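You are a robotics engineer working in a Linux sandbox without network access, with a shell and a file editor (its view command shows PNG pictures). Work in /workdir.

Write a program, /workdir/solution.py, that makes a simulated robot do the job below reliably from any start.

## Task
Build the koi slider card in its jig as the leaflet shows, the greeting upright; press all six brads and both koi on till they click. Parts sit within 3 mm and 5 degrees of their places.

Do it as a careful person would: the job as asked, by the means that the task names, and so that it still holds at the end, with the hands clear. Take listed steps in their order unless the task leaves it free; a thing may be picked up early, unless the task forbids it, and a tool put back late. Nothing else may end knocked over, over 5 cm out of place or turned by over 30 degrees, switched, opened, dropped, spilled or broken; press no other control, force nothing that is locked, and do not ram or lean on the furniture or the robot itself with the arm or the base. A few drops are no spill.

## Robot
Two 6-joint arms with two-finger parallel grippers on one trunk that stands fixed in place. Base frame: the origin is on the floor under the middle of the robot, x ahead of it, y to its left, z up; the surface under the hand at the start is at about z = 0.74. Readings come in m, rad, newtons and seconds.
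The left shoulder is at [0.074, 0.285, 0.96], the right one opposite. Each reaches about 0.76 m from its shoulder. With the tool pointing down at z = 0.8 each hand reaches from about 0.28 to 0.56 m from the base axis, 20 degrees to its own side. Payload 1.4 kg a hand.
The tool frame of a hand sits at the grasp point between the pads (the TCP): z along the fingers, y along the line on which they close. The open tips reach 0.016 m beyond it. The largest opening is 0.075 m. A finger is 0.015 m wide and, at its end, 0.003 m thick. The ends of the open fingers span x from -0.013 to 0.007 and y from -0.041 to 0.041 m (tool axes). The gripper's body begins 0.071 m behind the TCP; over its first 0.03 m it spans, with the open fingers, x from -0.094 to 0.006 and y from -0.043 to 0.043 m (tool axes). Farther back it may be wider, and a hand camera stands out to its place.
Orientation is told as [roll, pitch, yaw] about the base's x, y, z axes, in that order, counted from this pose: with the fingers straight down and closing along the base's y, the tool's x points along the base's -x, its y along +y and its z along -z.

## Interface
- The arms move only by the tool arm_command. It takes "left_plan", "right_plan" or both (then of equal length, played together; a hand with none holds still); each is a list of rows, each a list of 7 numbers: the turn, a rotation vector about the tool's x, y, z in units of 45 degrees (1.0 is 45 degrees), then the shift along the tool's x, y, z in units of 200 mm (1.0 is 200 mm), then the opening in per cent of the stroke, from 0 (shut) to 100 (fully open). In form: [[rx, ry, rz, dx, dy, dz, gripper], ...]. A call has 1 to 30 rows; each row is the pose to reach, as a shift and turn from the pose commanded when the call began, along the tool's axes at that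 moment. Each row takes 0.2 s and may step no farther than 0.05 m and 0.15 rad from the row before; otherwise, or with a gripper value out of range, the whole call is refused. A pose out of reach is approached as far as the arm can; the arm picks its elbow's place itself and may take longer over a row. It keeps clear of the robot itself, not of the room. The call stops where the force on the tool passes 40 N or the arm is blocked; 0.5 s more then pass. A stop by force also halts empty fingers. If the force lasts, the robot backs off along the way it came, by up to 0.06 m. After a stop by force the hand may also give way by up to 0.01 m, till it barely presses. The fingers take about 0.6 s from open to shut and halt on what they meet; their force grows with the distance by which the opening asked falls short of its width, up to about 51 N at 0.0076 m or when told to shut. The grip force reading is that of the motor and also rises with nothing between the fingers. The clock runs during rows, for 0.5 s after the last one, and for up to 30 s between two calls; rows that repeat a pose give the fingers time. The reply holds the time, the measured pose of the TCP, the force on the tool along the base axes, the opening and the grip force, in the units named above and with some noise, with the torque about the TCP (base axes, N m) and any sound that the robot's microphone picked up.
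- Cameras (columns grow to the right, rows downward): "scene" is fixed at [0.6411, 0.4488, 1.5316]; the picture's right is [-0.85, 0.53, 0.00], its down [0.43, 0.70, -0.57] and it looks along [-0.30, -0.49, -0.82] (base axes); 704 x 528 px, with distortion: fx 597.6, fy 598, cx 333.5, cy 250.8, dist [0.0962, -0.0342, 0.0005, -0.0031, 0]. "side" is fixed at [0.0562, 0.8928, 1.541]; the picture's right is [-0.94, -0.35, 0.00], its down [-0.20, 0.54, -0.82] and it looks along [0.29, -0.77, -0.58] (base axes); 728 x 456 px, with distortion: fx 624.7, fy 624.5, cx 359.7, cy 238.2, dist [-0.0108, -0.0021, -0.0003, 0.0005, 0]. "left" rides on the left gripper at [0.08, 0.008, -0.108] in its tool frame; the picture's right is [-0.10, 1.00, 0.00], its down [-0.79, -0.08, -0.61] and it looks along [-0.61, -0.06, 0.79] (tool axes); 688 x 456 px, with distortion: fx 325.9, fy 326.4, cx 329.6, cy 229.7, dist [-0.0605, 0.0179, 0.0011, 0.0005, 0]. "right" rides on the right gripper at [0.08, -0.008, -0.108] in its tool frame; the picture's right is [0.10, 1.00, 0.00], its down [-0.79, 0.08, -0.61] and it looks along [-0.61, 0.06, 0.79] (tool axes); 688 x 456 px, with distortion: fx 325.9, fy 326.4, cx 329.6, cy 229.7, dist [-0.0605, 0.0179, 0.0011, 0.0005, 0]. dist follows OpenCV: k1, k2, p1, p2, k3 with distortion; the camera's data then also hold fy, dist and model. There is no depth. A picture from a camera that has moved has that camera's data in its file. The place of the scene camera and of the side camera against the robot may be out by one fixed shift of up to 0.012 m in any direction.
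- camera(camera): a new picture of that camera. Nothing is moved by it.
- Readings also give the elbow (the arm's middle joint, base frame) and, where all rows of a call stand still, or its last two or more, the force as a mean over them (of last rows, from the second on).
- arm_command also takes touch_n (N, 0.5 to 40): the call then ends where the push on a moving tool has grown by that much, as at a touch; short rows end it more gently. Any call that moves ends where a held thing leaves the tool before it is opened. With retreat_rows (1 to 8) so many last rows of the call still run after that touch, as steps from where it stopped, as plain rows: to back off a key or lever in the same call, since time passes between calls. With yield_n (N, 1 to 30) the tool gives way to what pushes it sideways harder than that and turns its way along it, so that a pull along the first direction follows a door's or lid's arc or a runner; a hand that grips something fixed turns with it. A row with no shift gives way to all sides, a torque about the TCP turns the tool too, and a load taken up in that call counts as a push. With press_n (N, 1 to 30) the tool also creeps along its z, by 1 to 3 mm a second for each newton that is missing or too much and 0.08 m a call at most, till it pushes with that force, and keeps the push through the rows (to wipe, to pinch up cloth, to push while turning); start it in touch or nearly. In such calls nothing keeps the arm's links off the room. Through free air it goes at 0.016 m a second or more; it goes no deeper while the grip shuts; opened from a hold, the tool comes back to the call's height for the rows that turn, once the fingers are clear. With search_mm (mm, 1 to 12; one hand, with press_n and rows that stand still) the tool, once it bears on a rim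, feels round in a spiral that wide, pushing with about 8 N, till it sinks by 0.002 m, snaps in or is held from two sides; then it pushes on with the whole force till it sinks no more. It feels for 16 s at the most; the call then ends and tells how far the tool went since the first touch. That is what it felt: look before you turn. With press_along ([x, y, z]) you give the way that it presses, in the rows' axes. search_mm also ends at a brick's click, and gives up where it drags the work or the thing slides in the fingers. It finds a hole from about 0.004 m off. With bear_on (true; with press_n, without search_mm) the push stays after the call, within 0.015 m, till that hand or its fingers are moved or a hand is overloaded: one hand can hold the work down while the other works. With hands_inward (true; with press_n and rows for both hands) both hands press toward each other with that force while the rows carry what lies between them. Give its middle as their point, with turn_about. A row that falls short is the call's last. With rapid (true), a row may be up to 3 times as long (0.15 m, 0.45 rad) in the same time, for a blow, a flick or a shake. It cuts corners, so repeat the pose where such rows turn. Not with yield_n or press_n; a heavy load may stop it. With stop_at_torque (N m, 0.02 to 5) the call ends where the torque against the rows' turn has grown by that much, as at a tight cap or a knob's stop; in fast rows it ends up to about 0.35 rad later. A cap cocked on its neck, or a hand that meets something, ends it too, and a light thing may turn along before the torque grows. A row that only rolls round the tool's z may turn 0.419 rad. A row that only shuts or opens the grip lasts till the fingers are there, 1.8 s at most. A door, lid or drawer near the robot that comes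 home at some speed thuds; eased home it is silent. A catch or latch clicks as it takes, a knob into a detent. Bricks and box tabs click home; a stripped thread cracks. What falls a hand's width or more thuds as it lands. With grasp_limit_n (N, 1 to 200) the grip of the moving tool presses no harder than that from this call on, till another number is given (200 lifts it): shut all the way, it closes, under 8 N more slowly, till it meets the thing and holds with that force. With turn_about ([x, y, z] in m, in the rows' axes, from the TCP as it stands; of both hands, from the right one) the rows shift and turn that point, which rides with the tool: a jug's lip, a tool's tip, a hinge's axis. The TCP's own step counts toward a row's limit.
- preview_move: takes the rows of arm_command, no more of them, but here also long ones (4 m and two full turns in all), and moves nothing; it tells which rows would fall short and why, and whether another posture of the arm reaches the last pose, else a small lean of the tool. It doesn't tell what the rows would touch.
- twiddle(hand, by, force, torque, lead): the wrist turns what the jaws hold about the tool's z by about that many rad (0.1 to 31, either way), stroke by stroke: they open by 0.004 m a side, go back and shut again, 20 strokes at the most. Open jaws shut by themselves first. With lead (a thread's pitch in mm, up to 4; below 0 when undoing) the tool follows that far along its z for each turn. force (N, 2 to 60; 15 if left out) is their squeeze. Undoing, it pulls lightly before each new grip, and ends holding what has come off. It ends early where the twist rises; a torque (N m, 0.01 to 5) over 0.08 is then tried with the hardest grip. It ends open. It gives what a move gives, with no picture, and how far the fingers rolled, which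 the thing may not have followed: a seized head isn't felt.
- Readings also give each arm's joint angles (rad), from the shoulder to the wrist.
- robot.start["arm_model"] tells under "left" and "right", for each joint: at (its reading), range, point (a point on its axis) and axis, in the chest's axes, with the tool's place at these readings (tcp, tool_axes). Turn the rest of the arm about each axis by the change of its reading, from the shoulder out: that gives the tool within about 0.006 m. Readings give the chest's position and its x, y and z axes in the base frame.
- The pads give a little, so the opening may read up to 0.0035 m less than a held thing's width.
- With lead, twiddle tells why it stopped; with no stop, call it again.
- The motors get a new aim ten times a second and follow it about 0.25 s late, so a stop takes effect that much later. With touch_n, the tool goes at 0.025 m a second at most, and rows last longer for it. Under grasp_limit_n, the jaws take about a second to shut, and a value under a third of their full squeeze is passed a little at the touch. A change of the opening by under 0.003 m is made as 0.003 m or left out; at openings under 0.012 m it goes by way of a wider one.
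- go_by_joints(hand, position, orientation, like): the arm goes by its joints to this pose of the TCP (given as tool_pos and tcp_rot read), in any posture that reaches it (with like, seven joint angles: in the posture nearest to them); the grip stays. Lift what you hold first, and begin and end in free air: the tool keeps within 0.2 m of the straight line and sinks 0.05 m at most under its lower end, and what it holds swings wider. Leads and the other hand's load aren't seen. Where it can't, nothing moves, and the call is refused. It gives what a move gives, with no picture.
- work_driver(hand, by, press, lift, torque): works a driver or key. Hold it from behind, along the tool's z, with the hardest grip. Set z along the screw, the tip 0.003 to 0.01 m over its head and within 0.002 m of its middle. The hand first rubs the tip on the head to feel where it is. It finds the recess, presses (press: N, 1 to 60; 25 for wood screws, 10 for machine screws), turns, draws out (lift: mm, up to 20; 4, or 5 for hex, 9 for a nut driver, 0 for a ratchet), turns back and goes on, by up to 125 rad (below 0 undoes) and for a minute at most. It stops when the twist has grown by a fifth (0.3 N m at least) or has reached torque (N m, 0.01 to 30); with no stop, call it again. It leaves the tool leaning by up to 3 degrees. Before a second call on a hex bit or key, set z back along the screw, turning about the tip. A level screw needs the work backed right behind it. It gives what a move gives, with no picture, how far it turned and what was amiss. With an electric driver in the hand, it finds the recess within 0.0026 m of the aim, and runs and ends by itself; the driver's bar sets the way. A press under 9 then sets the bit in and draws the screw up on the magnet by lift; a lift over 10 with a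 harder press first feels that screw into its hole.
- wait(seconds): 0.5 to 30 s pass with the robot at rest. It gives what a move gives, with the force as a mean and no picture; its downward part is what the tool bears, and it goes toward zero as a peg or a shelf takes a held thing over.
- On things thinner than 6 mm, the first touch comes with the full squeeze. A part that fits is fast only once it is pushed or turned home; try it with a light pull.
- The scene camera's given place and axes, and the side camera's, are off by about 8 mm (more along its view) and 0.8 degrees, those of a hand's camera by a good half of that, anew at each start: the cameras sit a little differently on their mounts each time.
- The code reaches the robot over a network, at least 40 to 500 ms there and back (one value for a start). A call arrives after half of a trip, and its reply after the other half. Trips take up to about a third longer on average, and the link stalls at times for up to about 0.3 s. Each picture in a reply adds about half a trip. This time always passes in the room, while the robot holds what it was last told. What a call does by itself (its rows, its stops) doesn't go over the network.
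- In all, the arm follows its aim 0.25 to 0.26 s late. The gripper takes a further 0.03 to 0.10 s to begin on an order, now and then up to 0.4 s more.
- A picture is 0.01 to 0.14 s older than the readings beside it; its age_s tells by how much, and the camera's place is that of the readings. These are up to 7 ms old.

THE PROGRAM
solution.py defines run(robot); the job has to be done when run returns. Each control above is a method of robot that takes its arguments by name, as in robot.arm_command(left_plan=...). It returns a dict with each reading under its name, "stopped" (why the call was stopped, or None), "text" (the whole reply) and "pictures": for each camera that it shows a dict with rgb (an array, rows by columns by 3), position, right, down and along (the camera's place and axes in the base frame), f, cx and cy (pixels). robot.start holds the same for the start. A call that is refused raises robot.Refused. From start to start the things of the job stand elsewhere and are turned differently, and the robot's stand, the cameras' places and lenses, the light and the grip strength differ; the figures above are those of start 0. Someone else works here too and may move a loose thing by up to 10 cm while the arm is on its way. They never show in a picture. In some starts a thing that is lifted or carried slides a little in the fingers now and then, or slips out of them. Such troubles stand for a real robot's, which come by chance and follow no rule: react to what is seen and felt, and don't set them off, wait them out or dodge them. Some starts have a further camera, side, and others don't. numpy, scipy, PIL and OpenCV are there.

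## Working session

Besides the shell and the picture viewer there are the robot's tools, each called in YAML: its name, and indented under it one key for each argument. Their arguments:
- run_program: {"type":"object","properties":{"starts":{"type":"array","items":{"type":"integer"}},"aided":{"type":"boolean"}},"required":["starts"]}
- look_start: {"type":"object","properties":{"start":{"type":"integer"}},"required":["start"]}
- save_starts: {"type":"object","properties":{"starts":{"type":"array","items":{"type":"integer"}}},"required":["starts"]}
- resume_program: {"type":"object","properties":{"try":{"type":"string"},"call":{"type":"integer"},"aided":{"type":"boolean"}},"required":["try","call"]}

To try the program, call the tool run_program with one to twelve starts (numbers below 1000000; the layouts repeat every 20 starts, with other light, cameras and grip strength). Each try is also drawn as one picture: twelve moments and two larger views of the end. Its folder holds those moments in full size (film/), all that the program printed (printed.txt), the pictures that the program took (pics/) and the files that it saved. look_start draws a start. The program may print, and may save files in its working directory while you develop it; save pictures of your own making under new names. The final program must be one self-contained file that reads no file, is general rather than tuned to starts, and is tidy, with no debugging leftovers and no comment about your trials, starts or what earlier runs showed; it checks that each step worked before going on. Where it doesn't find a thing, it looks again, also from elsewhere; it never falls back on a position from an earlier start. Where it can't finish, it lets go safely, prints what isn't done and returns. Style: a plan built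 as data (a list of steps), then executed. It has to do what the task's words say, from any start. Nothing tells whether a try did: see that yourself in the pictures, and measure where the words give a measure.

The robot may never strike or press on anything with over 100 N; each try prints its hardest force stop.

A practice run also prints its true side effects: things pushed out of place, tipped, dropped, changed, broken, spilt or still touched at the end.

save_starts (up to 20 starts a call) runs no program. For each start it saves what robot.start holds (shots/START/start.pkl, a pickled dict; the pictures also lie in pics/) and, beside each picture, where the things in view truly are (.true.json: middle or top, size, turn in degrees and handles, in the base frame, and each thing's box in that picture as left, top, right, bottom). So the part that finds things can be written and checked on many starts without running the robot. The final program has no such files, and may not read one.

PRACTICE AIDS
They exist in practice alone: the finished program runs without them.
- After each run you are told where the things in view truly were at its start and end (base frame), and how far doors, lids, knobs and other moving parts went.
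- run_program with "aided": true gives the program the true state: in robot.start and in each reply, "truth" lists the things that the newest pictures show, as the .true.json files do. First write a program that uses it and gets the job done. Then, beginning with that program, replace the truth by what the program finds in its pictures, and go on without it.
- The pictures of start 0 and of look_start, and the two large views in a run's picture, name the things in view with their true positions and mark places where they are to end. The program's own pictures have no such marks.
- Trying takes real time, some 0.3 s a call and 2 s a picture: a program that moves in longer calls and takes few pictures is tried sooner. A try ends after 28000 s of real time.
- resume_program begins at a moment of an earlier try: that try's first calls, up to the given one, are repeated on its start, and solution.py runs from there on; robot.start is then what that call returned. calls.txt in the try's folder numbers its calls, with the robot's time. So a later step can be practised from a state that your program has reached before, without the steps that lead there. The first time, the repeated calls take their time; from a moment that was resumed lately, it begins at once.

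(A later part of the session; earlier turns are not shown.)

```bash
cd /workdir/src; cat c_view.py
```

```text
# ---------------------------------------------------------------- pictures

def colour_gap(a, b):
    """How far apart two colours are, squared; brightness counts for less than hue."""
    d = np.log(a + 12) - np.log(b + 12)
    mean = d.mean(-1)
    return ((d - mean[..., None]) ** 2).sum(-1) / 0.16 ** 2 + (mean / 0.5) ** 2


def stencil(solids, names, yaw, grain, half):
    """A turned shape from above: each cell holds the number of its colour among the names."""
    cells = np.zeros((2 * half + 1,) * 2, np.uint8)
    for corners, colour in sorted(solids, key=lambda solid: solid[0][:, 2].max()):
        if colour in names:
            flat = (put(frame(vector=(0, 0, yaw)), corners)[:, :2] / grain + half) * 16
            cv2.fillConvexPoly(cells, cv2.convexHull(flat.astype(np.int32)), names.index(colour) + 1, shift=4)
    return cells


@dataclass
class Fit:
    pose: np.ndarray
    information: np.ndarray
    seen: int
    support: float


class View:
    """A picture, freed of distortion, with its camera's pose in the board's frame."""
    MARGIN, NEAR = 20, 15

    def __init__(self, picture):
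        self.focal = np.array([picture['f'], picture.get('fy', picture['f'])])
        self.centre = np.array([picture['cx'], picture['cy']]) + self.MARGIN
        lens = np.diag([*self.focal, 1.0])
        ideal = lens.copy()
        lens[:2, 2], ideal[:2, 2] = self.centre - self.MARGIN, self.centre
        rows, columns = picture['rgb'].shape[:2]
        u, v = cv2.initUndistortRectifyMap(
            lens, np.array(picture.get('dist', [0] * 5), float), None, ideal,
            (columns + 2 * self.MARGIN, rows + 2 * self.MARGIN), cv2.CV_32FC1)
        smooth = cv2.GaussianBlur(picture['rgb'].astype(np.float32), (0, 0), 0.7)
        self.image = cv2.remap(smooth, u, v, cv2.INTER_CUBIC, borderMode=cv2.BORDER_REPLICATE).clip(0)
        self.hidden = (u < 1) | (v < 1) | (u > columns - 2) | (v > rows - 2)
        self.pose = frame(np.array(picture['position']) * 1000, Rotation.from_matrix(
            np.array([picture['right'], picture['down'], picture['along']]).T).as_rotvec())

    def pixels(self, local):
        return local[..., :2] / np.maximum(local[..., 2:], 1) * self.focal + self.centre

    def project(self, points):
        return self.pixels(put(inv(self.pose), points))

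    def sample(self, layer, pixels, mode=cv2.INTER_NEAREST):
        pixels = pixels.astype(np.float32)
        return cv2.remap(layer, pixels[..., 0], pixels[..., 1], mode, borderMode=cv2.BORDER_REPLICATE)

    def outline(self, local):
        """The corners on the outline of a convex solid, all in the camera's frame."""
        front = local[:, 2] > self.NEAR
        if not front.any():
            return local[:0]
        if not front.all():
            a, b = local[front][:, None], local[~front][None]
            cut = a + (b - a) * (a[..., 2:] - self.NEAR) / (a[..., 2:] - b[..., 2:])
            local = np.vstack([local[front], cut.reshape(-1, 3)])
        return local[cv2.convexHull(self.pixels(local).astype(np.float32), returnPoints=False)[:, 0]]

    def draw(self, things):
        """The number of the solid that each pixel should show, and these solids, lowest first."""
        solids = [(put(thing.pose, corners), colour, thing)
                  for thing in things for corners, colour in thing.solids]
        solids.sort(key=lambda solid: solid[0][:, 2].max())
        numbers, drawn, to_camera = np.zeros(self.hidden.shape, np.uint8), [], inv(self.pose)
        for corners, colour, thing in solids:
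            outline = self.outline(put(to_camera, corners))
            if len(outline) > 2:
                drawn.append((outline, colour, thing))
                cv2.fillConvexPoly(numbers, (self.pixels(outline) * 16).astype(np.int32), len(drawn), shift=4)
        colours = np.array([COLOURS['any']] + [COLOURS[solid[1]] for solid in drawn], np.float32)
        return numbers, drawn, colours

    def hide(self, thing):
        self.hidden |= cv2.dilate(self.draw([thing])[0], np.ones((5, 5))) > 0

    def balance(self, things):
        """Scales the colours so that the board has its known colour."""
        numbers, _, colours = self.draw(things)
        wood = (colours == COLOURS['wood']).all(1)[numbers] & ~self.hidden
        if wood.sum() > 3000:
            self.image *= np.float32(COLOURS['wood']) / np.median(self.image[wood], 0)

    def edges(self, things, wanted):
        """Points on the visible outlines of the wanted things, their normals and the colours within and without."""
        numbers, drawn, colours = self.draw(things)
        points, normals, own = [np.zeros((0, 3))], [np.zeros((0, 2))], []
        for number, (a, _, thing) in enumerate(drawn, 1):
            if thing in wanted:
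                b = np.roll(a, -1, 0)
                length = norm(b - a, axis=1)
                counts = length / np.clip(length / 8, 1 if len(wanted) == 1 else 2, 5)
                ends = np.cumsum(counts)
                at = np.arange(0.5, ends[-1])
                k = np.searchsorted(ends, at)
                points.append(b[k] - (b - a)[k] * ((ends[k] - at) / counts[k])[:, None])
                along = (self.pixels(b) - self.pixels(a))[k]
                normals.append(along[:, ::-1] * (1, -1) / norm(along, axis=1)[:, None])
                own += [number] * len(k)
        points, normals, own = np.vstack(points), np.vstack(normals), np.array(own, int)
        if not len(own):
            return points, normals, points, points
        probes = self.pixels(points)[:, None] + normals[:, None] * np.array([-3, -1.5, 2, 3.5])[:, None]
        there = self.sample(numbers, probes)
        inner, outer = colours[own], colours[there[:, 2]]
        plain = there[:, 2] == there[:, 3]
        keep = ((there[:, 0] == own) & (there[:, 1] == own) & (there[:, 2:].max(1) < own)
                & (plain | (len(wanted) == 1)) & (colour_gap(inner, outer) > 1.5) & (norm(points, axis=1) < 520)
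                & ~self.sample(self.hidden.view(np.uint8), probes).any(1))
        outer[~plain] = COLOURS['any']
        return put(self.pose, points[keep]), normals[keep], inner[keep], outer[keep]

    def seek(self, pixels, normals, inner, outer, reach):
        """How far along its normal each edge lies in the picture; nan where there is none."""
        along = np.arange(-reach - 3, reach + 3.01, 0.5)
        profile = self.sample(self.image, pixels[:, None] + normals[:, None] * along[:, None],
                              cv2.INTER_CUBIC).clip(0)
        unit = inner / norm(inner, axis=1)[:, None]
        hue = outer - unit * (outer * unit).sum(1)[:, None]
        by_hue = (norm(hue, axis=1) > 25) & (np.minimum(inner.sum(1), outer.sum(1)) > 200)
        way = np.where(by_hue[:, None], hue, outer - inner)
        change, along = (profile[:, 2:] - profile[:, :-2])[:, 4:-4], along[5:-5]
        known = [(side != COLOURS['any']).any(1)[:, None] for side in (inner, outer)]
        slope = np.where(known[0] & known[1], np.einsum('ijk,ik->ij', change, way / (norm(way, axis=1)[:, None] + 1e-6)),
                         norm(change, axis=2))
        unlike = (colour_gap(profile[:, :-10], inner[:, None]) * known[0]
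                  + colour_gap(profile[:, 10:], outer[:, None]) * known[1])
        score = slope * np.exp(-0.15 * unlike - 0.5 * (along / reach) ** 2)
        peak = (slope[:, 1:-1] >= slope[:, :-2]) & (slope[:, 1:-1] > slope[:, 2:])
        k, i = (score[:, 1:-1] * peak).argmax(1) + 1, np.arange(len(pixels))
        before, at, after = slope[i, k - 1], slope[i, k], slope[i, k + 1]
        offset = along[k] + 0.25 * (before - after) / np.minimum(before - 2 * at + after, -1e-6)
        return np.where(peak[i, k - 1] & (score[i, k] > 2), offset, np.nan)

    def fit(self, things, wanted, mover, doubt, reaches, prior=None):
        """Moves the mover (a thing or this view) till the wanted things' edges match the picture."""
        prior = mover.pose if prior is None else prior
        weight, sign = inv(doubt), -1 if mover is self else 1
        fit = Fit(mover.pose, np.zeros((6, 6)), 0, 0.0)
        for reach in reaches:
            points, normals, inner, outer = self.edges(things, wanted)
            if len(points) < 6:
                return Fit(mover.pose, np.zeros((6, 6)), len(points), 0.0)
            pixels = self.project(points)
            offset = self.seek(pixels, normals, inner, outer, reach)
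            found = ~np.isnan(offset)
            normals, goal = normals[found], (pixels + normals * offset[:, None])[found]
            own = put(inv(mover.pose), points[found])
            for scale in np.geomspace(reach / 2, max(reach / 6, 0.5), 5):
                where = points[found] if mover is self else put(mover.pose, own)
                local = put(inv(self.pose), where)
                error = ((self.pixels(local) - goal) * normals).sum(1)
                flat = normals * self.focal / local[:, 2:]
                slope = np.c_[flat, -(flat * local[:, :2]).sum(1) / local[:, 2]] @ self.pose[:3, :3].T
                slope = sign * np.c_[slope, np.cross(where - mover.pose[:3, 3], slope)]
                trust = 1 / (1 + (error / scale) ** 2) / (2 * scale) ** 2
                # Blur may swell or shrink an outline as a whole; that tells nothing of the pose.
                weighted = (slope - trust @ slope / (trust.sum() + 3)).T * trust
                information = weighted @ slope
                step = np.linalg.solve(information + weight, weight @ gap(mover.pose, prior) - weighted @ error)
                mover.pose = moved(mover.pose, step)
            fit = Fit(mover.pose, information, len(points), (np.abs(error) < 1.2).sum() / len(points))
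        return fit

    def plan_view(self, area, height, grain):
        """A grid on a level plane: its x and y, its pixels, their colours and which are in sight."""
        xs, ys = (np.arange(low, high, grain) for low, high in area)
        pixels = self.project(np.stack(np.broadcast_arrays(xs, ys[:, None], height), -1))
        return (xs, ys, pixels, self.sample(self.image, pixels, cv2.INTER_LINEAR),
                self.sample(self.hidden.view(np.uint8), pixels) == 0)

    def find_card(self, area, yaws):
        """How well and where the bare card matches best, whatever the light."""
        def hues(colours):
            logs = np.log(np.float32(colours) + 12)
            return logs - 0.7 * logs.mean(-1, keepdims=True)
        xs, ys, _, seen, visible = self.plan_view(area, CARD_TOP, 3)
        seen[~visible] = np.median(seen[visible], 0) if visible.any() else 0
        names, half, hits = ['white', 'mint', 'teal', 'blue', 'amber'], 42, []
        palette = hues([COLOURS[name] for name in ['wood'] + names])
        for yaw in yaws:
            score = cv2.matchTemplate(hues(seen), palette[stencil(card(), names, yaw, 3, half)], cv2.TM_CCOEFF_NORMED)
            _, best, _, (i, j) = cv2.minMaxLoc(score * visible[half:-half, half:-half])
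            hits.append((best, frame((xs[i + half], ys[j + half], 0), (0, 0, yaw))))
        return max(hits, key=lambda hit: hit[0])

    def spot(self, solids, known, height, area, yaws, grain):
        """Poses at which a level shape explains the picture better than the known things, best first."""
        corners = np.vstack([corners for corners, _ in solids])
        xs, ys, pixels, seen, visible = self.plan_view(area, height + corners[:, 2].mean(), grain)
        numbers, _, colours = self.draw(known)
        expected = colours[self.sample(numbers, pixels)]
        unexplained = np.minimum(colour_gap(seen, expected), 8)
        names = list(dict.fromkeys(colour for _, colour in solids if colour not in ('any', 'shade', 'peach')))
        evidence = []
        for colour in np.float32([COLOURS[name] for name in names]):
            gain = unexplained - np.minimum(colour_gap(seen, colour), 8)
            evidence.append(np.clip(gain / np.clip(colour_gap(expected, colour), 1.5, 5), -1, 1) * visible)
        half, scores = int((norm(corners[:, :2], axis=1).max() + 8) / grain), []
        for yaw in yaws:
            shape = stencil(solids, names, yaw, grain, half)
            inner, outer = (cv2.dilate(shape, np.ones((2 * int(mm / grain) + 1,) * 2)) > 0 for mm in (3, 7))
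            around = np.float32(outer & ~inner)
            score = -cv2.filter2D(evidence[0].clip(0), -1, around / around.sum())
            for number, layer in enumerate(evidence, 1):
                score += cv2.filter2D(layer, -1, np.float32(shape == number) / np.count_nonzero(shape))
            scores.append(score)
        best, which = np.max(scores, 0), np.argmax(scores, 0)
        peaks = np.argwhere((best == cv2.dilate(best, np.ones((int(14 / grain),) * 2))) & (best > 0.25))
        return [frame((xs[i], ys[j], height), (0, 0, yaws[which[j, i]]))
                for j, i in sorted(peaks, key=lambda peak: -best[tuple(peak)])[:10]]
```

```bash
cd /workdir/src; cat d_arm.py
```

```text
# ---------------------------------------------------------------- arms

DOWN = np.diag([-1.0, 1.0, -1.0, 1.0])
STROKE = 75


class Trouble(Exception):
    """A step did not go as planned."""


def tool_pose(place, yaw=0.0, lean=0.0, roll=0.0):
    """Fingers down; lean turns about their closing line (camera down if above 0), roll across it."""
    return frame(place, (0, 0, yaw)) @ frame(vector=(roll, 0, 0)) @ frame(vector=(0, -lean, 0)) @ DOWN


class Arm:
    """One arm: learns from its camera where its tool truly is, and moves the tool there."""
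    # How far the arm may differ from its model: joint zeros, sag under load, stand, tool mount.
    FAULTS = np.r_[[0.03] * 6, [0.01] * 6, 25, 25, 8, 0.03, 0.03, 0.05, [2] * 3, [0.01] * 3]
    SCATTER = spread([0.4] * 3, [0.0018] * 3)
    LINK_WEIGHTS = np.array([0, 12, 10, 4.5, 4, 7]) / 1000
    STIFFNESS = np.array([80, 80, 80, 10, 10, 10]) * 1000

    def __init__(self, robot, side):
        self.robot, self.side, self.reply = robot, side, robot.start
        model = robot.start['arm_model'][side]
        chest = frame(np.array(robot.start['chest position']) * 1000,
                      Rotation.from_matrix(np.array(robot.start['chest axes']).T).as_rotvec())
        self.joints = [i for i, (low, high) in enumerate(model['range']) if high > low]
        self.zero, self.limits, axes, points = (
            np.array(model[key])[self.joints] for key in ('at', 'range', 'axis', 'point'))
        self.limits = self.limits + (0.03, -0.03)
        self.limits[2, 0] = 0.38
        self.axes = axes / norm(axes, axis=1)[:, None] @ chest[:3, :3].T
        self.points = put(chest, points * 1000)
        self.tool_at_zero = chest @ frame(np.array(model['tcp']) * 1000,
                                          Rotation.from_matrix(np.array(model['tool_axes']).T).as_rotvec())
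        self.stand, self.local = frame((0, 0, -TABLE_HEIGHT - BOARD_THICK)), np.eye(4)
        self.faults, self.fault_doubt, self.records = np.zeros(24), np.eye(24), []
        self.nominal_eye = inv(self.reading) @ View(robot.start['pictures'][side]).pose
        self.eye, self.eyes = self.nominal_eye, []
        self.command, self.opening = self.reading, self.width

    # Readings

    @property
    def reading(self):
        return frame(np.array(self.reply[self.side + '_tool_pos']) * 1000,
                     Rotation.from_euler('xyz', self.reply[self.side + '_tcp_rot']).as_rotvec()) @ DOWN

    @property
    def width(self):
        return self.reply[self.side + '_width'] * 1000

    @property
    def push(self):
        return self.reply[self.side + '_force'][2]

    @property
    def angles(self):
        rough = np.array(self.reply[self.side + '_joint angles'])[self.joints]
        return self.solve(self.reading[None], rough, self.nominal)[0][0]

    @property
    def tool(self):
        return self.true(self.angles[None])[0][0]

    def hand(self):
        return Thing('hand', fingers(self.width) + BODY, self.tool)

    # Kinematics, each for a batch of postures

    def nominal(self, angles):
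        """The tool's pose and the joints' axes and points, as the robot reckons them."""
        pose, axes, points = np.eye(4), [], []
        for axis, point, angle in zip(self.axes, self.points, (angles - self.zero).T):
            link = np.tile(np.eye(4), (len(angles), 1, 1))
            link[:, :3, :3] = turn(angle[:, None] * axis)
            link[:, :3, 3] = point - link[:, :3, :3] @ point
            pose = pose @ link
            axes.append(pose[:, :3, :3] @ axis)
            points.append(pose[:, :3, :3] @ point + pose[:, :3, 3])
        return pose @ self.tool_at_zero, np.stack(axes, 1), np.stack(points, 1)

    def modelled(self, angles, faults):
        """The same in the board's frame, for an arm with these faults."""
        zeros, sag, stand, mount = (faults * self.FAULTS).reshape(4, 6)
        tool, axes, points = self.nominal(angles)
        middles = (points + np.concatenate([points[:, 1:], tool[:, None, :3, 3]], 1)) / 2
        levers = np.cross(middles[:, None] - points[:, :, None], (0, 0, -1))
        loads = np.einsum('njkc,njc,jk->nj', levers, axes, np.triu(np.ones((6, 6))) * self.LINK_WEIGHTS)
        tool, axes, points = self.nominal(angles + zeros + sag * loads)
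        stand = frame(stand[:3], stand[3:]) @ self.stand
        return stand @ tool @ frame(mount[:3], mount[3:]), axes @ stand[:3, :3].T, put(stand, points)

    def true(self, angles):
        tool, axes, points = self.modelled(angles, self.faults)
        return self.local @ tool, axes, points

    def solve(self, goals, start, model, margin=0.0):
        """The joint angles for these tool poses, and which of the poses they reach."""
        angles, scale = np.broadcast_to(start, (len(goals), 6)), np.array([1, 1, 1, 200, 200, 200])
        low, high = (self.limits + (margin, -margin)).T
        for _ in range(25):
            tool, axes, points = model(angles)
            error = gap(tool, goals) * scale
            slope = np.concatenate([np.cross(axes, tool[:, None, :3, 3] - points), axes], 2) * scale
            for _ in range(2):
                step = np.linalg.solve(slope @ slope.transpose(0, 2, 1) + 10 * np.eye(6), slope @ error[..., None])[..., 0]
                slope[(angles <= low) & (step < 0) | (angles >= high) & (step > 0)] = 0
            before, angles = angles, np.clip(
                angles + step / np.maximum(1, np.abs(step).max(1, keepdims=True) / 0.3), low, high)
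            if np.abs(angles - before).max() < 1e-5:
                break
        return angles, norm(error, axis=1) < 0.1

    def leeway(self, tools):
        """How far the gripper's body and fingertips stay ahead of what the robot keeps clear round its trunk."""
        ahead = (inv(self.stand) @ tools)[:, 0]
        return np.minimum(ahead @ (-32, 0, -136, 1) - 15 * abs(ahead[:, 1]) - 235,
                          ahead @ (12, 0, 15, 1) - 45 * abs(ahead[:, 1]) - 155)

    def postures(self, goals, margin=0.06):
        """Elbow-up joint angles for true tool poses, and which of the poses are in reach."""
        goals = np.asarray(goals)
        local = inv(self.stand) @ goals
        away = local[:, :3, 3] - self.points[0]
        bearing = np.arctan2(away[:, 1], away[:, 0])
        roll = (bearing - np.arctan2(local[:, 0, 1] * -1, local[:, 1, 1]) + np.pi) % (2 * np.pi) - np.pi
        start = np.tile([0, 0.7, 1.3, 0.9, np.pi / 2, 0], (len(goals), 1))
        start[:, [0, 5]] = np.c_[bearing, np.clip(roll, -2, 2)] * np.sign(self.axes[0, 2])
        return self.solve(goals, start, self.true, margin)

    # Learning from pictures

    def camera_slopes(self, angles):
        cameras = self.modelled(angles, self.faults)[0] @ self.eye
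        slopes = [gap(cameras, self.modelled(angles, self.faults + nudge)[0] @ self.eye) / 1e-3
                  for nudge in np.eye(24) * 1e-3]
        return cameras, np.stack(slopes, 2)

    def camera_doubt(self):
        slope = self.camera_slopes(self.angles[None])[1][0]
        return slope @ self.fault_doubt @ slope.T + self.SCATTER

    def learn(self, fit):
        """Refits the arm's faults to all camera poses found so far, the given one included."""
        weight = fit.information @ inv(np.eye(6) + self.SCATTER @ fit.information)
        self.records.append((self.angles, fit.pose, weight))
        angles, found, weights = map(np.array, zip(*self.records))
        for _ in range(3 if len(self.records) < 8 else 1):
            cameras, slopes = self.camera_slopes(angles)
            errors = gap(cameras, found)
            misfit = np.einsum('ni,nij,nj->n', errors, weights, errors)
            trust = np.where(np.arange(len(errors)) < len(errors) - 1, 1 / (1 + misfit / 30), 1)
            weighted = slopes.transpose(0, 2, 1) @ weights * trust[:, None, None]
            self.fault_doubt = inv((weighted @ slopes).sum(0) + np.eye(24))
            self.faults = self.faults + self.fault_doubt @ (np.einsum('nij,nj->i', weighted, errors) - self.faults)
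        self.local = fit.pose @ inv(self.modelled(angles[-1:], self.faults)[0][0] @ self.eye)

    def picture(self):
        view = View(self.robot.camera(camera=self.side)['pictures'][self.side])
        view.pose = self.tool @ self.eye
        return view

    def sight_fingers(self, view):
        """Refines the camera's place on the hand from the outline of the open fingers."""
        hand, nominal = self.hand(), self.tool @ self.nominal_eye
        tips = Thing('tips', hand.solids[:10], hand.pose)
        hand.solids = hand.solids[10:]
        fit = view.fit([tips, hand], [tips], view, spread([4.5] * 3, [0.005] * 3), (25, 15, 8, 4, 3), nominal)
        if fit.seen > 80 and fit.support > 0.6:
            self.eyes.append(gap(self.nominal_eye, inv(hand.pose) @ fit.pose))
            self.eye = moved(self.nominal_eye, np.median(self.eyes, 0))
        view.pose = hand.pose @ self.eye

    # Moving

    def play(self, poses, **options):
        """Sends nominal tool poses as rows; a call that is cut short is trouble."""
        for first in range(0, len(poses), 30):
            steps = gap(np.eye(4), inv(self.command) @ np.array(poses[first:first + 30]))
            rows = [[*(step[3:] / (np.pi / 4)), *(step[:3] / 200), 100 * min(self.opening / STROKE, 1)]
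                    for step in steps]
            self.reply = self.robot.arm_command(**{self.side + '_plan': np.array(rows).tolist()}, **options)
            self.command = poses[first:first + 30][-1]
            if self.reply['stopped'] or 'out of reach' in self.reply['text']:
                self.command = self.reading
                raise Trouble(f"the {self.side} arm was stopped ({self.reply['stopped'] or 'out of reach'})")

    def glide(self, end, pace, still=1):
        """Shifts the command straight to a nominal pose, by pace mm a row."""
        step = gap(self.command, end)
        count = int(max(norm(step[:3]) / pace, norm(step[3:]) / 0.12)) + 1
        self.play([moved(self.command, step * (i + 1) / count) for i in range(count)] + [end] * still)

    def aim(self, goal):
        """The nominal pose at which the tool is truly at the goal."""
        angles, reached = self.solve(goal[None], self.angles, self.true)
        if not reached.all():
            raise Trouble(f"out of the {self.side} arm's reach")
        return self.nominal(angles)[0][0]

    def move(self, goal, pace=15):
        self.glide(self.aim(goal), pace)

    def travel(self, goal):
        """Takes the tool to a true pose by way of the joints; its height and tilt change evenly."""
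        self.local = np.eye(4)
        (last,), reached = self.postures([goal], 0)
        if not reached.all():
            raise Trouble(f"out of the {self.side} arm's reach")
        share = np.linspace(0, 1, 41)
        angles = self.angles + share[:, None] * (last - self.angles)
        poses = self.true(angles)[0]
        poses[:, 2, 3] = np.interp(share, (0, 1), poses[[0, -1], 2, 3])
        up = poses[0, 2, :3] + share[:, None] * (poses[-1, 2, :3] - poses[0, 2, :3])
        up = np.einsum('nij,nj->ni', poses[:, :3, :3], up / norm(up, axis=1)[:, None])
        poses[:, :3, :3] = turn(np.cross(up, (0, 0, 1))) @ poses[:, :3, :3]
        leeway = self.leeway(poses)
        wanted = np.minimum(np.minimum(leeway[0] + 200 * share, leeway[-1] + 200 * (1 - share)), 10)
        poses[:, :3, 3] += (wanted - leeway).clip(0)[:, None] * self.stand[:3, 0]
        angles = self.solve(poses, angles, self.true)[0]
        poses = self.nominal(angles)[0]
        steps = gap(poses[:-1], poses[1:])
        rows = np.r_[0, np.cumsum(np.max([norm(steps[:, :3], axis=1) / 40, norm(steps[:, 3:], axis=1) / 0.135,
                                          np.abs(np.diff(angles[:, :3], axis=0)).max(1) / 0.12 + 1e-6], 0))]
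        speeds = np.minimum(np.arange(rows[-1] + 2, 0, -1) / 3, 1)
        share, known = np.interp(np.cumsum(speeds) / speeds.sum() * rows[-1], rows, share), share
        offset = gap(poses[0], self.command)
        poses = self.nominal(np.array([np.interp(share, known, joint) for joint in angles.T]).T)[0]
        poses = [moved(pose, (1 - part) * offset) for pose, part in zip(poses, share)]
        self.play(poses + poses[-1:] * 2)

    def lower(self, goal, step, guided=0.0):
        """Creeps down to a true pose and gives the height that is left where it bears on something.

        It never turns back, so the joints' friction stays the same. It steers out the lag
        except over the last guided mm, where pins lead the way.
        """
        while True:
            miss, lag = gap(self.tool, goal), gap(self.command, self.reading)[2]
            height = -miss[2]
            if height < 0.7 or lag > 13 or lag > 6 and self.push > 4.5:
                return height
            miss *= (0.7, 0.7, 0, 0.5, 0.5, 0.7) if height > guided else np.zeros(6)
            miss[2] = -np.clip(height, 1.2, step)
            self.glide(moved(self.command, gap(self.reading, self.aim(moved(self.tool, miss)))), 4.5, still=2)

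    def press(self, point, force):
        """Bears straight down at a point: each joint aims as far ahead as its share of the force asks."""
        angles = self.angles
        _, axes, points = self.true(angles[None])
        torques = -force * np.cross(axes[0], point - points[0])[:, 2]
        self.glide(self.nominal((angles + torques / self.STIFFNESS)[None])[0][0], 8)

    def grip(self, opening, **options):
        self.opening = opening
        self.play([self.command], **options)
```

```bash
cd /workdir/src; cat e_scene.py f_plan.py
```

```text
# ---------------------------------------------------------------- finding things

@dataclass(frozen=True)
class Kind:
    count: int
    width: float                 # across which it is gripped
    turns: float                 # the turn after which it looks the same; 0 if round
    heights: tuple               # at which it may lie
    tips: tuple                  # how far over its underside the fingertips may end, best first
    offsets: tuple = (0,)        # where along its length it may be gripped
    drop: float = 0.0            # how far over its seat it may be let go


LOW, RACKED = (0, -BOARD_THICK), (RAIL_TOP, 0, -BOARD_THICK)
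ALONG, BESIDE_NOTCH = (0, -22, 22, -32, 32, -45, 45, -60, 60), (-29, 29, -45, 45, -60, 60)
KINDS = {
    'strip': Kind(3, 16, np.pi, RACKED, (-1, 0.8), ALONG, 9),
    'mint band': Kind(1, 42, 2 * np.pi, RACKED, (-1, 0.6), BESIDE_NOTCH, 6.5),
    'teal band': Kind(1, 42, np.pi, RACKED, (-1, 0.6), BESIDE_NOTCH, 6.5),
    'blue band': Kind(1, 42, 2 * np.pi, RACKED, (-1, 0.6), BESIDE_NOTCH, 6.5),
    'banner': Kind(1, 20, np.pi, RACKED, (-1, 0.6), ALONG, 3.5),
    'lily pad': Kind(2, 33.6, 0, RACKED, (-1, 0.6), drop=3.5),
    'koi': Kind(2, 23.6, 2 * np.pi, (8,) + LOW, (4, 5), (-4,)),
    'slider': Kind(2, 10, 0, LOW, (5.5,)),
    'brad': Kind(6, 14, 0, LOW, (1.5,)),
}
WORK_AREA = ((BOARD_X[0] - 120, BOARD_X[1] + 60), (BOARD_Y[0] - 120, BOARD_Y[1] + 120))
LEVEL = spread(20, 20, 0.3, 0.002, 0.002, 0.3)
# Tool poses from which the left hand looks the board over: x, y, z, yaw, lean. The right mirrors them.
SURVEY = [(-60, 60, 190, 0, 0), (-130, 230, 170, 0, 0.2), (-40, 320, 130, 0, -0.25),
          (-40, 260, 150, 1.57, 0), (-40, 110, 130, 1.57, 0.3), (0, 20, 70, 1.57, -0.3),
          (-40, 90, 130, -1.57, -0.3), (0, -20, 70, -1.57, 0.3), (-150, 60, 70, -0.8, 0), (20, 60, 70, 0, -0.4)]


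class Scene:
    """What lies where on the board, as the hands' cameras have shown it."""

    def __init__(self, robot):
        self.robot = robot
        self.arms = [Arm(robot, 'left'), Arm(robot, 'right')]
        self.jig = Thing('jig', jig(), np.eye(4))
        self.loose, self.built = [], []
        self.held, self.in_hand, self.working, self.located = None, None, None, False

    @property
    def things(self):
        return [self.jig] + self.built + self.loose

    def park(self, arm):
        """Draws the arm in, over its end of the board or in front of its shoulder."""
        sign = 1 if arm.side == 'left' else -1
        aside = sign * put(inv(arm.stand), (0, 380 * sign, 0))[1] if self.located else 0
        self.rise(arm, 110)
        arm.travel(arm.stand @ tool_pose((230, np.clip(aside, 300, 440) * sign, TABLE_HEIGHT + 250)))

    def rise(self, arm, height):
        """Lifts the tool straight up to this height, or as near to it as the arm reaches."""
        tool = arm.tool
        goals = np.array([raised(tool, lift) for lift in np.arange(height - tool[2, 3], 2, -10)])
        if len(goals):
            reached = arm.solve(goals, arm.angles, arm.true)[1]
            if reached.any():
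                arm.move(goals[reached][0])

    def use(self, arm):
        if self.working not in (arm, None):
            self.park(self.working)
        self.working = arm

    def find_board(self):
        """Finds the card roughly; if the first pictures miss it, again with the arms drawn in."""
        pictures = self.robot.start['pictures']
        for _ in range(3):
            hits = []
            for picture in pictures.values():
                view = View(picture)
                view.pose = self.arms[0].stand @ view.pose
                hits.append(view.find_card(((50, 950), (-650, 650)), np.radians(np.arange(-40, 41, 4))))
            score, pose = max(hits, key=lambda hit: hit[0])
            self.located = score > 0.6
            for arm in self.arms:
                if self.located:
                    arm.stand = inv(pose) @ arm.stand
                self.park(arm)
            if self.located:
                return
            pictures = {name: self.robot.camera(camera=name)['pictures'][name] for name in pictures}
        raise Trouble('the base card is not in sight')

    def look(self, arm):
        """Takes a picture with the hand's camera and finds that camera's pose from it."""
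        view = arm.picture()
        if arm.width > STROKE - 1 and len(arm.eyes) < 9:
            arm.sight_fingers(view)
        view.hide(arm.hand())
        expected, doubt = view.pose, arm.camera_doubt()
        if not arm.records:
            score, pose = view.find_card(((-220, 220), (-220, 220)), np.radians(np.arange(-12, 13, 2)))
            if score < 0.45:
                return None
            view.pose = inv(pose) @ view.pose
        self.follow_hand(arm)
        view.balance(self.things)
        unsure = 8 * np.sqrt(np.trace(doubt[:3, :3]))
        fit = view.fit(self.things, [self.jig] + self.built, view, doubt,
                       [reach for reach in (25, 15, 9, 5) if reach < unsure] + [4, 3], expected)
        if fit.seen > 30 and fit.support > 0.5:
            arm.learn(fit)
        elif unsure > 20:
            return None
        else:
            view.pose = expected
        self.follow_hand(arm)
        return view

    def follow_hand(self, arm):
        if self.held:
            self.held.pose = arm.tool @ self.in_hand

    def others(self, part):
        return [thing for thing in self.things if thing is not part]

    def fit_part(self, view, part, doubt, reaches):
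        if not KINDS[part.kind].turns:
            doubt = doubt * np.outer(*[(1, 1, 1, 1, 1, 0.001)] * 2)
        return view.fit(self.others(part) + [part], [part], part, doubt, reaches)

    def measure(self, view, part, relief):
        """Fits a level part to the picture at each height where something bears it; keeps the best."""
        start, best = part.pose, Fit(part.pose, np.zeros((6, 6)), 0, 0.0)
        footprint = np.linspace(0, 0.8, 25)[:, None, None] * put(inv(start), part.corners())
        ray = put(start, (0, 0, 3)) - view.pose[:3, 3]
        heights = {*KINDS[part.kind].heights, round(float(relief.at(put(start, footprint)).max()))}
        for height in sorted(heights, key=lambda height: abs(height - start[2, 3])):
            part.pose = moved(start, ray * (height - start[2, 3]) / ray[2])
            fit = self.fit_part(view, part, LEVEL, (12, 6, 3, 3))
            under = relief.at(put(part.pose, footprint))
            borne = np.abs(under - height).min() < 2.5 and under.max() < height + 2.5
            if not borne:
                fit.support *= 0.7
            if fit.support * fit.seen / (fit.seen + 5) >= best.support * best.seen / (best.seen + 5) * 1.05:
                best = fit
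            if borne and fit.support > 0.9:
                break
        part.pose = best.pose
        return best

    @staticmethod
    def sure(fit):
        return (fit.seen >= 25 and fit.support > 0.65
                and np.linalg.eigvalsh(inv(inv(fit.information + inv(LEVEL))[:2, :2]))[0] > 2)

    def missing(self):
        kinds = [thing.kind for thing in self.things]
        return [name for name, kind in KINDS.items() if kinds.count(name) < kind.count]

    def update(self, view):
        """Measures the loose parts anew, forgets those that are gone and adds those not known yet."""
        for part in [part for part in self.loose if part is not self.held]:
            seen = len(view.edges(self.things, [part])[0])
            if seen >= max(25, 0.5 * part.seen):
                before = part.pose
                fit = self.measure(view, part, Relief(self.others(part)))
                if self.sure(fit):
                    part.seen = fit.seen
                else:
                    part.pose = before
                    if fit.support < 0.4 and seen >= 35:
                        self.loose.remove(part)
        for name in self.missing():
            kind = KINDS[name]
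            long = np.ptp(np.vstack([corners for corners, _ in SHAPES[name]])[:, 1]) > 100
            yaws = np.arange(0, kind.turns + 0.01, np.radians(5 if long else 15))
            for pose in view.spot(SHAPES[name], self.things, kind.heights[0], WORK_AREA, yaws, 2.5 if long else 1.5):
                part = Thing(name, SHAPES[name], pose)
                fit = self.measure(view, part, Relief(self.things))
                if self.sure(fit) and name in self.missing() and not any(
                        other.kind == name and norm(view.project(other.pose[:3, 3]) - view.project(part.pose[:3, 3])) < 14
                        for other in self.things):
                    part.seen = fit.seen
                    self.loose.append(part)

    def viewpoint(self, arm, x, y, z, yaw, lean):
        """The survey's pose, drawn in towards the shoulder as far as the arm needs."""
        sign = 1 if arm.side == 'left' else -1
        pose = tool_pose((x, y * sign, z), yaw * sign, lean)
        inward = (put(arm.stand, arm.points[0] + (230, 0, 0)) - pose[:3, 3]) * (1, 1, 0)
        goals = [moved(pose, inward * share) for share in np.linspace(0, 1, 11)]
        reached = arm.postures(goals)[1]
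        return goals[reached.argmax()] if reached.any() else None

    def survey(self, sought=None):
        """Looks the whole board over, or only till no part of the sought kind is missing."""
        for arm in sorted(self.arms, key=lambda arm: arm is not self.working):
            self.use(arm)
            self.rise(arm, 70)
            arm.opening = STROKE
            for station in SURVEY:
                goal = self.viewpoint(arm, *station)
                if goal is not None:
                    arm.travel(goal)
                    view = self.look(arm)
                    if view and len(arm.records) > 1:
                        self.update(view)
                        if sought and sought not in self.missing():
                            return

# ---------------------------------------------------------------- choosing a grip

CARRY_HEIGHT = 45
GAP_TO_PICK, GAP_TO_LEAVE = 8, 5
TILTS = sorted((0.4 * abs(lean) + 1.5 * max(lean, 0) ** 2 + 2.6 * abs(roll), lean, roll)
               for lean in np.radians(np.arange(-30, 41, 10)) for roll in np.radians(np.arange(-18, 19, 6)))


@dataclass
class Move:
    arm: Arm
    part: Thing
    spin: float                  # by which a round part's pose is turned before the hold applies
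    hold: np.ndarray             # the tool's pose in the part's frame
    seat: np.ndarray


def holds(name, lean, roll):
    """The ways to hold a kind of part at this tilt of the tool, each with its cost."""
    kind = KINDS[name]
    sides = np.radians(np.arange(0, 360, 15)) if name == 'lily pad' else (np.pi / 2, -np.pi / 2)
    found = []
    for side, offset, (rank, tip) in itertools.product(sides, kind.offsets, enumerate(kind.tips)):
        pose = tool_pose((0, 0, 0), side, lean, roll)
        ends = put(pose, [[(x, s * kind.width / 2, 16) for x in (-3.7, 5.4)] for s in (-1, 1)])
        corner = ends[:, ends[0, :, 2].argmin()]
        middle = (ends.mean((0, 1)) + corner.mean(0) * abs(lean)) / (1 + abs(lean))
        pose = moved(pose, (-middle[0], offset - middle[1], tip - corner[:, 2].max()))
        end = put(inv(pose), (0, 87 * np.sign(pose[1, 0]), 3))
        end_unseen = len(kind.offsets) > 1 and 80 - end[0] < 0.1 * (108 + end[2])
        found.append((pose, abs(offset) / 100 + rank + end_unseen))
    return map(np.array, zip(*found))


def aloft(tools, points, height=CARRY_HEIGHT):
    """The tool poses lifted till these points, in the tool's frame, are all that high."""
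    tools = np.array(tools)
    tools[..., 2, 3] = height - (tools[..., 2, :3] @ points.T).min(-1)
    return tools


def posture_costs(arm, tools, usable):
    """What it costs the arm to take each of these tool poses and the pose above it."""
    costs = np.full(len(tools), np.inf)
    if usable.any():
        tools = np.vstack([tools[usable], aloft(tools[usable], hand_points(STROKE))])
        angles, reached = arm.postures(tools)
        cramped = np.clip((10 - arm.leeway(tools)) / 25, 0, None)
        slack = np.minimum(angles - arm.limits[:, 0], arm.limits[:, 1] - angles).min(1)
        stretch = np.clip((0.9 - angles[:, 2]) / 0.4, 0, None) ** 2
        cost = np.clip(0.25 - slack, 0, 1) + stretch + cramped + 0.05 * np.abs(angles[:, 5])
        cost[~reached | (cramped > 1.8)] = np.inf
        costs[usable] = cost.reshape(2, -1).max(0)
    return costs


def choose_move(scene, parts, seats, shunned=()):
    """The most upright grip with which one arm takes one of the parts to one of the seats."""
    name = parts[0].kind
    kind = KINDS[name]
    spins = np.radians(np.arange(0, 180, 15)) if name in ('slider', 'brad') else [0.0]
    if len(spins) > 1:
        spins = np.r_[spins, spins - np.pi]
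    spun = np.array([frame(vector=(0, 0, spin)) for spin in spins])
    seats = (np.array(seats)[:, None] @ spun).reshape(-1, 4, 4)
    picking = np.vstack([hand_points(kind.width + more) for more in (0, GAP_TO_PICK)])
    leaving = np.vstack([hand_points(kind.width + more) for more in (0, GAP_TO_LEAVE)])
    around = [[Relief(scene.others(part), margin) for margin in (1, 4)] for part in parts]
    at_seat = Relief([thing for thing in scene.things if thing not in parts], 1)
    best, least = None, np.inf
    for tilt_cost, lean, roll in TILTS:
        if tilt_cost > least:
            break
        ways, way_costs = holds(name, lean, roll)
        tools = (seats[:, None] @ ways).reshape(-1, 4, 4)
        drop = np.clip(0.5 - at_seat.room(tools, leaving), 0, None)
        tools[:, 2, 3] += drop
        for arm in scene.arms:
            placing = (posture_costs(arm, tools, drop <= kind.drop) + drop / 10).reshape(len(seats), -1)
            for part, (close, wide) in zip(parts, around):
                if np.isinf(placing).all() or (arm, part, lean, roll) in shunned:
                    continue
                grips = ((part.pose @ spun)[:, None] @ ways).reshape(-1, 4, 4)
                usable = (close.room(grips, picking) > 0.4) & np.tile(np.isfinite(placing.min(0)), len(spins))
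                cost = 0.6 * (posture_costs(arm, grips, usable) + (wide.room(grips, picking) < 0.4)).reshape(len(spins), -1)
                cost += placing.min(0) + way_costs + tilt_cost + 0.1 * (arm is not scene.working)
                i, j = np.unravel_index(cost.argmin(), cost.shape)
                seat = seats[placing[:, j].argmin()]
                cost = cost[i, j] + norm(gap(part.pose, seat)[:2]) / 2000
                if cost < least:
                    best, least = Move(arm, part, spins[i], ways[j], seat), cost
    return best
```

```bash
cd /workdir/src; cat g_job.py; cat ../tmp/x_job.py; cat resume.py build.py sub.py
```

```text
# ---------------------------------------------------------------- the job

@dataclass(frozen=True)
class Step:
    kind: str
    where: str
    seat: tuple
    click: bool = False


def pin(row, end, height):
    return ROWS[row], PIN_Y[end], height


PLAN = (
    [Step('strip', f'on the {row} pins', (x, 0, CARD_TOP)) for row, x in ROWS.items()]
    + [Step('slider', f'in the {lane} lane', (x, 0, CARD_TOP)) for lane, x in LANES.items()]
    + [Step(f'{colour} band', f'on the {row} strip', (ROWS[row], 0, 7))
       for colour, row in (('mint', 'far'), ('teal', 'middle'), ('blue', 'near'))]
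    + [Step('lily pad', f'on the far {end} pin', pin('far', end, 10)) for end in PIN_Y]
    + [Step('banner', 'on the near pins', (ROWS['near'], 0, 10))]
    + [Step('brad', f'on the {row} {end} pin', pin(row, end, 10 if row == 'middle' else 13), click=True)
       for row in ROWS for end in PIN_Y]
    + [Step('koi', f'on the {lane} slider', (x, 0, 10), click=True) for lane, x in LANES.items()]
)
GRIP_FORCE, PRESS_FORCES = 30, (10, 14, 17, 20, 23, 26, 29, 32)
# Shifts along the board with which a part is tried on its pins.
FEELERS = ((0, 0), (0, 0), (0, 1.3), (0, -1.3), (1.3, 0), (-1.3, 0), (0, 2.6), (0, -2.6))
STEADY, SLID = spread(1, 0.5, 0.4, 0.006, 0.006, 0.01), spread(6, 0.5, 4, 0.01, 0.12, 0.015)


class Job(Scene):

    def clear_height(self, tool):
        points = hand_points(STROKE)
        if self.held:
            corners = put(self.in_hand @ inv(self.held.pose), self.held.corners())
            points = np.vstack([hand_points(KINDS[self.held.kind].width), corners])
        return aloft(tool, points)

    def lift(self, arm):
        self.rise(arm, self.clear_height(arm.tool)[2, 3])

    def watch(self, arm):
        view = self.look(arm)
        if view is None:
            raise Trouble('the board is not in sight')
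        return view

    def confirm(self, arm, part, doubt, reaches):
        """Measures the part that is to be gripped anew; it must still be where it was."""
        view, before = self.watch(arm), part.pose
        fit = self.fit_part(view, part, doubt, reaches)
        if fit.seen < 10 or fit.support < 0.5 or norm(gap(before, part.pose) * (1, 1, 1, 0, 0, 60)) > 4:
            self.loose.remove(part)
            self.update(view)
            raise Trouble(f'the {part.kind} is not where it was')

    def pick(self, move):
        arm, part, kind = move.arm, move.part, KINDS[move.part.kind]
        part.pose = part.pose @ frame(vector=(0, 0, move.spin))
        self.use(arm)
        self.lift(arm)
        arm.opening = STROKE
        arm.travel(self.clear_height(part.pose @ move.hold))
        self.confirm(arm, part, LEVEL, (12, 6, 3, 3))
        arm.opening = kind.width + GAP_TO_PICK + 12
        arm.lower(raised(part.pose @ move.hold, 16), 8)
        self.confirm(arm, part, LEVEL, (6, 3, 3))
        arm.opening = kind.width + GAP_TO_PICK
        if arm.lower(part.pose @ move.hold, 4) > 2:
            raise Trouble(f'something is in the way beside the {part.kind}')
        arm.grip(0, grasp_limit_n=GRIP_FORCE)
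        if abs(arm.width + 1 - kind.width) > 3:
            raise Trouble(f'the grip on the {part.kind} failed')
        self.fit_part(self.watch(arm), part, spread(2, 2, 0.3, 0.002, 0.002, 0.03), (6, 3, 3))
        self.held, self.in_hand = part, inv(arm.tool) @ part.pose
        arm.move(raised(arm.tool, 12), pace=4)
        self.lift(arm)

    def check_held(self, arm):
        """Finds how the part lies in the fingers: it may have slid along them or swung between them."""
        part = self.held
        if arm.width + 4 < KINDS[part.kind].width:
            raise Trouble(f'the {part.kind} slipped out')
        view, axes = self.watch(arm), np.kron(np.eye(2), arm.tool[:3, :3])
        start = part.pose
        fit = self.fit_part(view, part, axes @ STEADY @ axes.T, (5, 3, 3))
        if fit.support < 0.9:
            part.pose = start
            slid = self.fit_part(view, part, axes @ SLID @ axes.T, (20, 12, 6, 3, 3))
            fit = slid if slid.support * slid.seen > 1.2 * fit.support * fit.seen + 3 else fit
        part.pose = fit.pose
        self.in_hand = inv(arm.tool) @ part.pose

    def insert(self, move, step):
        """Brings the held part over its seat and down onto its pins or post."""
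        arm, part, kind = move.arm, move.part, KINDS[move.part.kind]
        entry = {'slider': 7, 'koi': 16}.get(part.kind, PIN_TOP) - move.seat[2, 3]
        around, leaving = Relief(self.others(part), 1), hand_points(kind.width + GAP_TO_LEAVE)
        for feeler in FEELERS:
            seat = moved(move.seat, (*feeler, 0))
            self.check_held(arm)
            arm.lower(raised(seat, entry + 10) @ inv(self.in_hand), 5)
            self.check_held(arm)
            goal = seat @ inv(self.in_hand)
            drop = 0 if step.click else max(0.5, 0.5 - around.room(goal[None], leaving)[0])
            left = drop + arm.lower(raised(goal, drop), 2.2, guided=entry - drop)
            if left < entry - (1.7 if step.click else 2.5):
                return
            arm.move(raised(goal, entry + 18), pace=4)
        raise Trouble(f'the {part.kind} does not go on')

    def press_home(self, arm):
        arm.grip(0, grasp_limit_n=200)
        try:
            for force in PRESS_FORCES:
                arm.press(put(arm.tool, self.in_hand[:3, 3]), force)
                if any(sound in str(arm.reply.get('heard')) for sound in ('snap', 'click')):
                    return
            raise Trouble(f'the {self.held.kind} does not click')
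        finally:
            arm.press(arm.tool[:3, 3], 0)

    def place(self, move, step):
        arm, part, kind = move.arm, move.part, KINDS[move.part.kind]
        arm.travel(self.clear_height(move.seat @ inv(self.in_hand)))
        self.insert(move, step)
        if step.click:
            self.press_home(arm)
        arm.grip(kind.width + GAP_TO_LEAVE)
        self.held, part.pose = None, move.seat
        self.lift(arm)
        arm.grip(STROKE)
        fit = self.fit_part(self.watch(arm), part, spread(1.5, 1.5, 0.3, 0.003, 0.003, 0.03), (6, 3, 3))
        if part.kind != 'slider':
            part.pose = move.seat
        self.loose.remove(part)
        self.built.append(part)

    def seat_for(self, step):
        if step.kind == 'koi':
            slider = min((part for part in self.built if part.kind == 'slider'),
                         key=lambda part: abs(part.pose[0, 3] - step.seat[0]))
            return frame((*slider.pose[:2, 3], step.seat[2]))
        return frame(step.seat)

    def do(self, step):
        for _ in range(4):
            if step.kind in self.missing():
                self.survey(step.kind)
            parts = [part for part in self.loose if part.kind == step.kind]
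            move = parts and choose_move(self, parts, [self.seat_for(step)])
            if not move:
                return False
            try:
                self.pick(move)
                self.place(move, step)
                return True
            except Trouble as trouble:
                print(trouble)
                if self.held:
                    return False
        return False


def run(robot):
    job = Job(robot)
    job.find_board()
    job.survey()
    for step in PLAN:
        if not job.do(step):
            print('not done:', step)
            break
OFF=None
def tru(part):
    if not REC.truth: return ''
    global OFF
    if OFF is None:
        c=[t for t in REC.start['truth'] if 'banner' in t['name']] or None
        if c is None: return ''
        OFF=np.array(c[0]['centre'])*1000-(-160,245,11.5)
    key={'strip':'strip','mint band':'mint','teal band':'teal','blue band':'blue'}.get(part.kind,part.kind)
    c=part.corners(); loc=put(inv(part.pose),c); mid=put(part.pose,(loc.min(0)+loc.max(0))/2)
    ts=[t for t in REC.truth if key in t['name']]
    if not ts: return ''
    t=min(ts,key=lambda t:norm(np.array(t['centre'])*1000-OFF-mid)); d=np.array(t['centre'])*1000-OFF-mid
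    return '' if norm(d)>30 else 'TRUE-est %s %s'%(f6(d),'y%.0f t%.0f'%(t.get('yaw',0),t.get('tilt',0)))
def wrap(cls,name,after,before=None):
    f=getattr(cls,name)
    def g(self,*a,**k):
        b=before(self,*a,**k) if before else None
        r=f(self,*a,**k); after(self,r,b,*a,**k); return r
    setattr(cls,name,g)
DEPTH=[0]
def _b(self,*a,**k): DEPTH[0]+=1
def _a(self,r,b,view): DEPTH[0]-=1; log('  update missing',self.missing())
wrap(Scene,'update',_a,_b)
def _a(self,r,b,view,part,doubt,reaches):
    if not DEPTH[0]: log('  fit',part.kind,'seen',r.seen,'sup %.2f'%r.support,p6(part.pose),'moved',f6(gap(b,part.pose)),tru(part))
wrap(Scene,'fit_part',_a,lambda s,v,p,d,r:p.pose)
wrap(Arm,'lower',lambda s,r,b,g,*a,**k:log('  lower left %.1f'%r,'calls',REC.n-b,'miss',f6(gap(s.tool,g)),'lag %.1f'%gap(s.command,s.reading)[2],'Fz',s.push),lambda *a,**k:REC.n)
wrap(Arm,'press',lambda s,r,b,p,f:log('  press',f,'F',s.reply[s.side+'_force'],'tool',p6(s.tool@DOWN),'w %.1f'%s.width))
wrap(Arm,'grip',lambda s,r,b,o,**k:log('  grip',o,'width %.1f'%s.width,'force',s.reply[s.side+'_grasp_force']))
_cm=choose_move
def choose_move(scene,parts,seats,*a,**k):
    t=time.process_time(); m=_cm(scene,parts,seats,*a,**k)
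    if m is None: log('=== no move',parts[0].kind)
    else: log('===',m.part.kind,m.arm.side,'at',p6(m.part.pose),'spin %.0f'%np.degrees(m.spin),'hold',p6(m.hold@DOWN),'seat',p6(m.seat),'%.1fs'%(time.process_time()-t))
    return m
_init=Job.__init__
def _i(self,robot):
    global S
    S=self; _init(self,robot)
Job.__init__=_i
def _a(s,r,b,*a):
    for t in s.loose if not a else []: log('   known',t.kind,p6(t.pose),t.seen,tru(t))
wrap(Scene,'survey',_a)
STATES={}
class _P(pickle.Pickler):
    def persistent_id(s,o):
        if isinstance(o,Recorder): return 'robot'
        if isinstance(o,type) and o.__name__ in('Job','Arm','Thing','Move'): return o.__name__
    def reducer_override(s,o):
        if type(o).__name__ in('Job','Arm','Thing','Move'): return (copyreg._reconstructor,(type(o),object,None),o.__dict__)
        return NotImplemented
class _U(pickle.Unpickler):
    def persistent_load(s,p): return REC if p=='robot' else globals()[p]
import io,copyreg,zlib,base64
def _b(self,step):
    keep=[a.reply for a in self.arms]
    for a in self.arms: a.reply={k:v for k,v in a.reply.items() if k not in('pictures','truth')}
    b=io.BytesIO(); _P(b).dump((self,OFF)); STATES[PLAN.index(step)]=(REC.n,b.getvalue()); log('##### step',PLAN.index(step),step.kind,step.where)
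    for a,r in zip(self.arms,keep): a.reply=r
    if type(REC.r).__name__!='Replay': pickle.dump(STATES,open('states.pkl','wb'))
wrap(Job,'do',lambda *a:None,_b)
def resumed(robot):
    global S,OFF
    S,OFF=_U(io.BytesIO(zlib.decompress(base64.b64decode(BLOB)))).load()
    for t in S.things[1:]: t.solids=SHAPES[t.kind]
    for step in PLAN[FIRST:LAST]:
        if not S.do(step): print('not done',step); break
_print=print
def print(*a): log('PRINT',*a)
_run=run
def run(robot): dev(robot,resumed if 'BLOB' in globals() else _run)

import sys,pickle,zlib,base64,os
d,k=sys.argv[1],int(sys.argv[2]); last=int(sys.argv[3]) if len(sys.argv)>3 else 99
n,b=pickle.load(open(f'/workdir/runs/{d}/states.pkl','rb'))[k]
open('/workdir/tmp/x_blob.py','w').write(f"FIRST,LAST={k},{last}\nBLOB={base64.b64encode(zlib.compress(b))!r}\n")
os.system('cd /workdir/src; python3 build.py ../tmp/dev.py ../tmp/x_job.py ../tmp/x_blob.py '+' '.join(sys.argv[4:])); print('resume at call',n)
import sys,glob
def core(): return ''.join(open(f).read() for f in sorted(glob.glob('/workdir/src/[a-r]_*.py')))
if __name__=='__main__':
    s=core(); open('/workdir/tmp/core.py','w').write(s)
    for f in sys.argv[1:]: s+='\n\n'+open(f).read()
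    open('/workdir/solution.py','w').write(s)
def sub(f,a,b,n=1):
    f=f if f.startswith('/') else '/workdir/src/'+f
    s=open(f).read(); assert s.count(a)>=1,('MISSING',f,a); assert n!=1 or s.count(a)==1,('MANY',f,a); open(f,'w').write(s.replace(a,b))
def between(f,a,b,new):
    f=f if f.startswith('/') else '/workdir/src/'+f
    s=open(f).read(); i=s.index(a); j=s.index(b,i) if b else len(s); open(f,'w').write(s[:i]+new+s[j:])
```

```bash
cd /workdir/src; cat ../tmp/dev.py; python3 resume.py 020_start2 11; ls ../runs; ls ../runs/024_start2 ../runs/020_start2 | head -40
```

```text
import pickle, time, os, builtins
np.set_printoptions(precision=2,suppress=True,linewidth=170)
LOG=[]; T0=time.time()
def log(*a):
    LOG.append('%3d '%REC.n+' '.join(str(x) for x in a))
class Recorder:
    def __init__(s,robot):
        s.r=robot; s.start=robot.start; s.Refused=robot.Refused; s.calls=[]; s.n=0; s.truth=robot.start.get('truth')
    def __getattr__(s,name):
        def f(**kw):
            s.n+=1; rep=getattr(s.r,name)(**kw)
            lite=dict(rep)
            if 'pictures' in rep: lite['pictures']={k:{a:b for a,b in v.items() if a!='rgb'} for k,v in rep['pictures'].items()}
            if rep.get('truth'): s.truth=rep['truth']
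            s.calls.append((name,kw,lite))
            extra=[l for l in rep['text'].split('\n') if not l.startswith(('left_','right_','time','chest','left joints','right joints'))]
            if name!='camera' and extra: log('   >>',' | '.join(extra)[:300])
            return rep
        return f
def fs(v): return '['+' '.join('%g'%(x+0) for x in np.round(v,1))+']'
def f6(d): return fs(np.asarray(d)*([1,1,1,1e3,1e3,1e3] if len(d)==6 else 1))
def p6(T): return fs(np.r_[T[:3,3],np.degrees(Rotation.from_matrix(T[:3,:3]).as_euler('xyz'))])
_learn=Arm.learn
def learn(self,fit):
    before=self.modelled(self.angles[None],self.faults)[0][0]; b2=self.tool; _learn(self,fit)
    log('cam',self.side,'seen',fit.seen,'sup %.2f'%fit.support,'model err',f6(gap(before,self.tool)),'local err',f6(gap(b2,self.tool)[:3]))
Arm.learn=learn
_run=globals().get('run')
def dev(robot,body):
    global REC
    REC=Recorder(robot)
    try: body(REC)
    except Exception:
        import traceback; log(traceback.format_exc()); print('EXC',traceback.format_exc()[-300:])
    finally:
        log('cpu %.0f real %.0f'%(time.process_time(),time.time()-T0))
        if not type(robot).__name__=='Replay':
            pickle.dump(({k:v for k,v in robot.start.items()},REC.calls),open('rec.pkl','wb')); open('log.txt','w').write('\n'.join(LOG)+'\n')
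resume at call 450
002_start0
003_start14
004_start14
005_start2
006_start2
007_start2
008_start0
008_start2
008_start3
008_start8
009_start0
009_start6
010_start6
010_start9
011_start6
011_start9
012_start0
013_start0
014_start0
015_start0
016_start0
017_start0
018_start0
019_start0
020_start0
020_start2
021_start2
022_start2
023_start2
024_start2
../runs/020_start2:
calls.txt
film
film.png
log.txt
pics
printed.txt
rec.pkl
solution.py
states.pkl

../runs/024_start2:
calls.txt
film
film.png
log.txt
pics
prev.pkl
printed.txt
rec.pkl
solution.py
```

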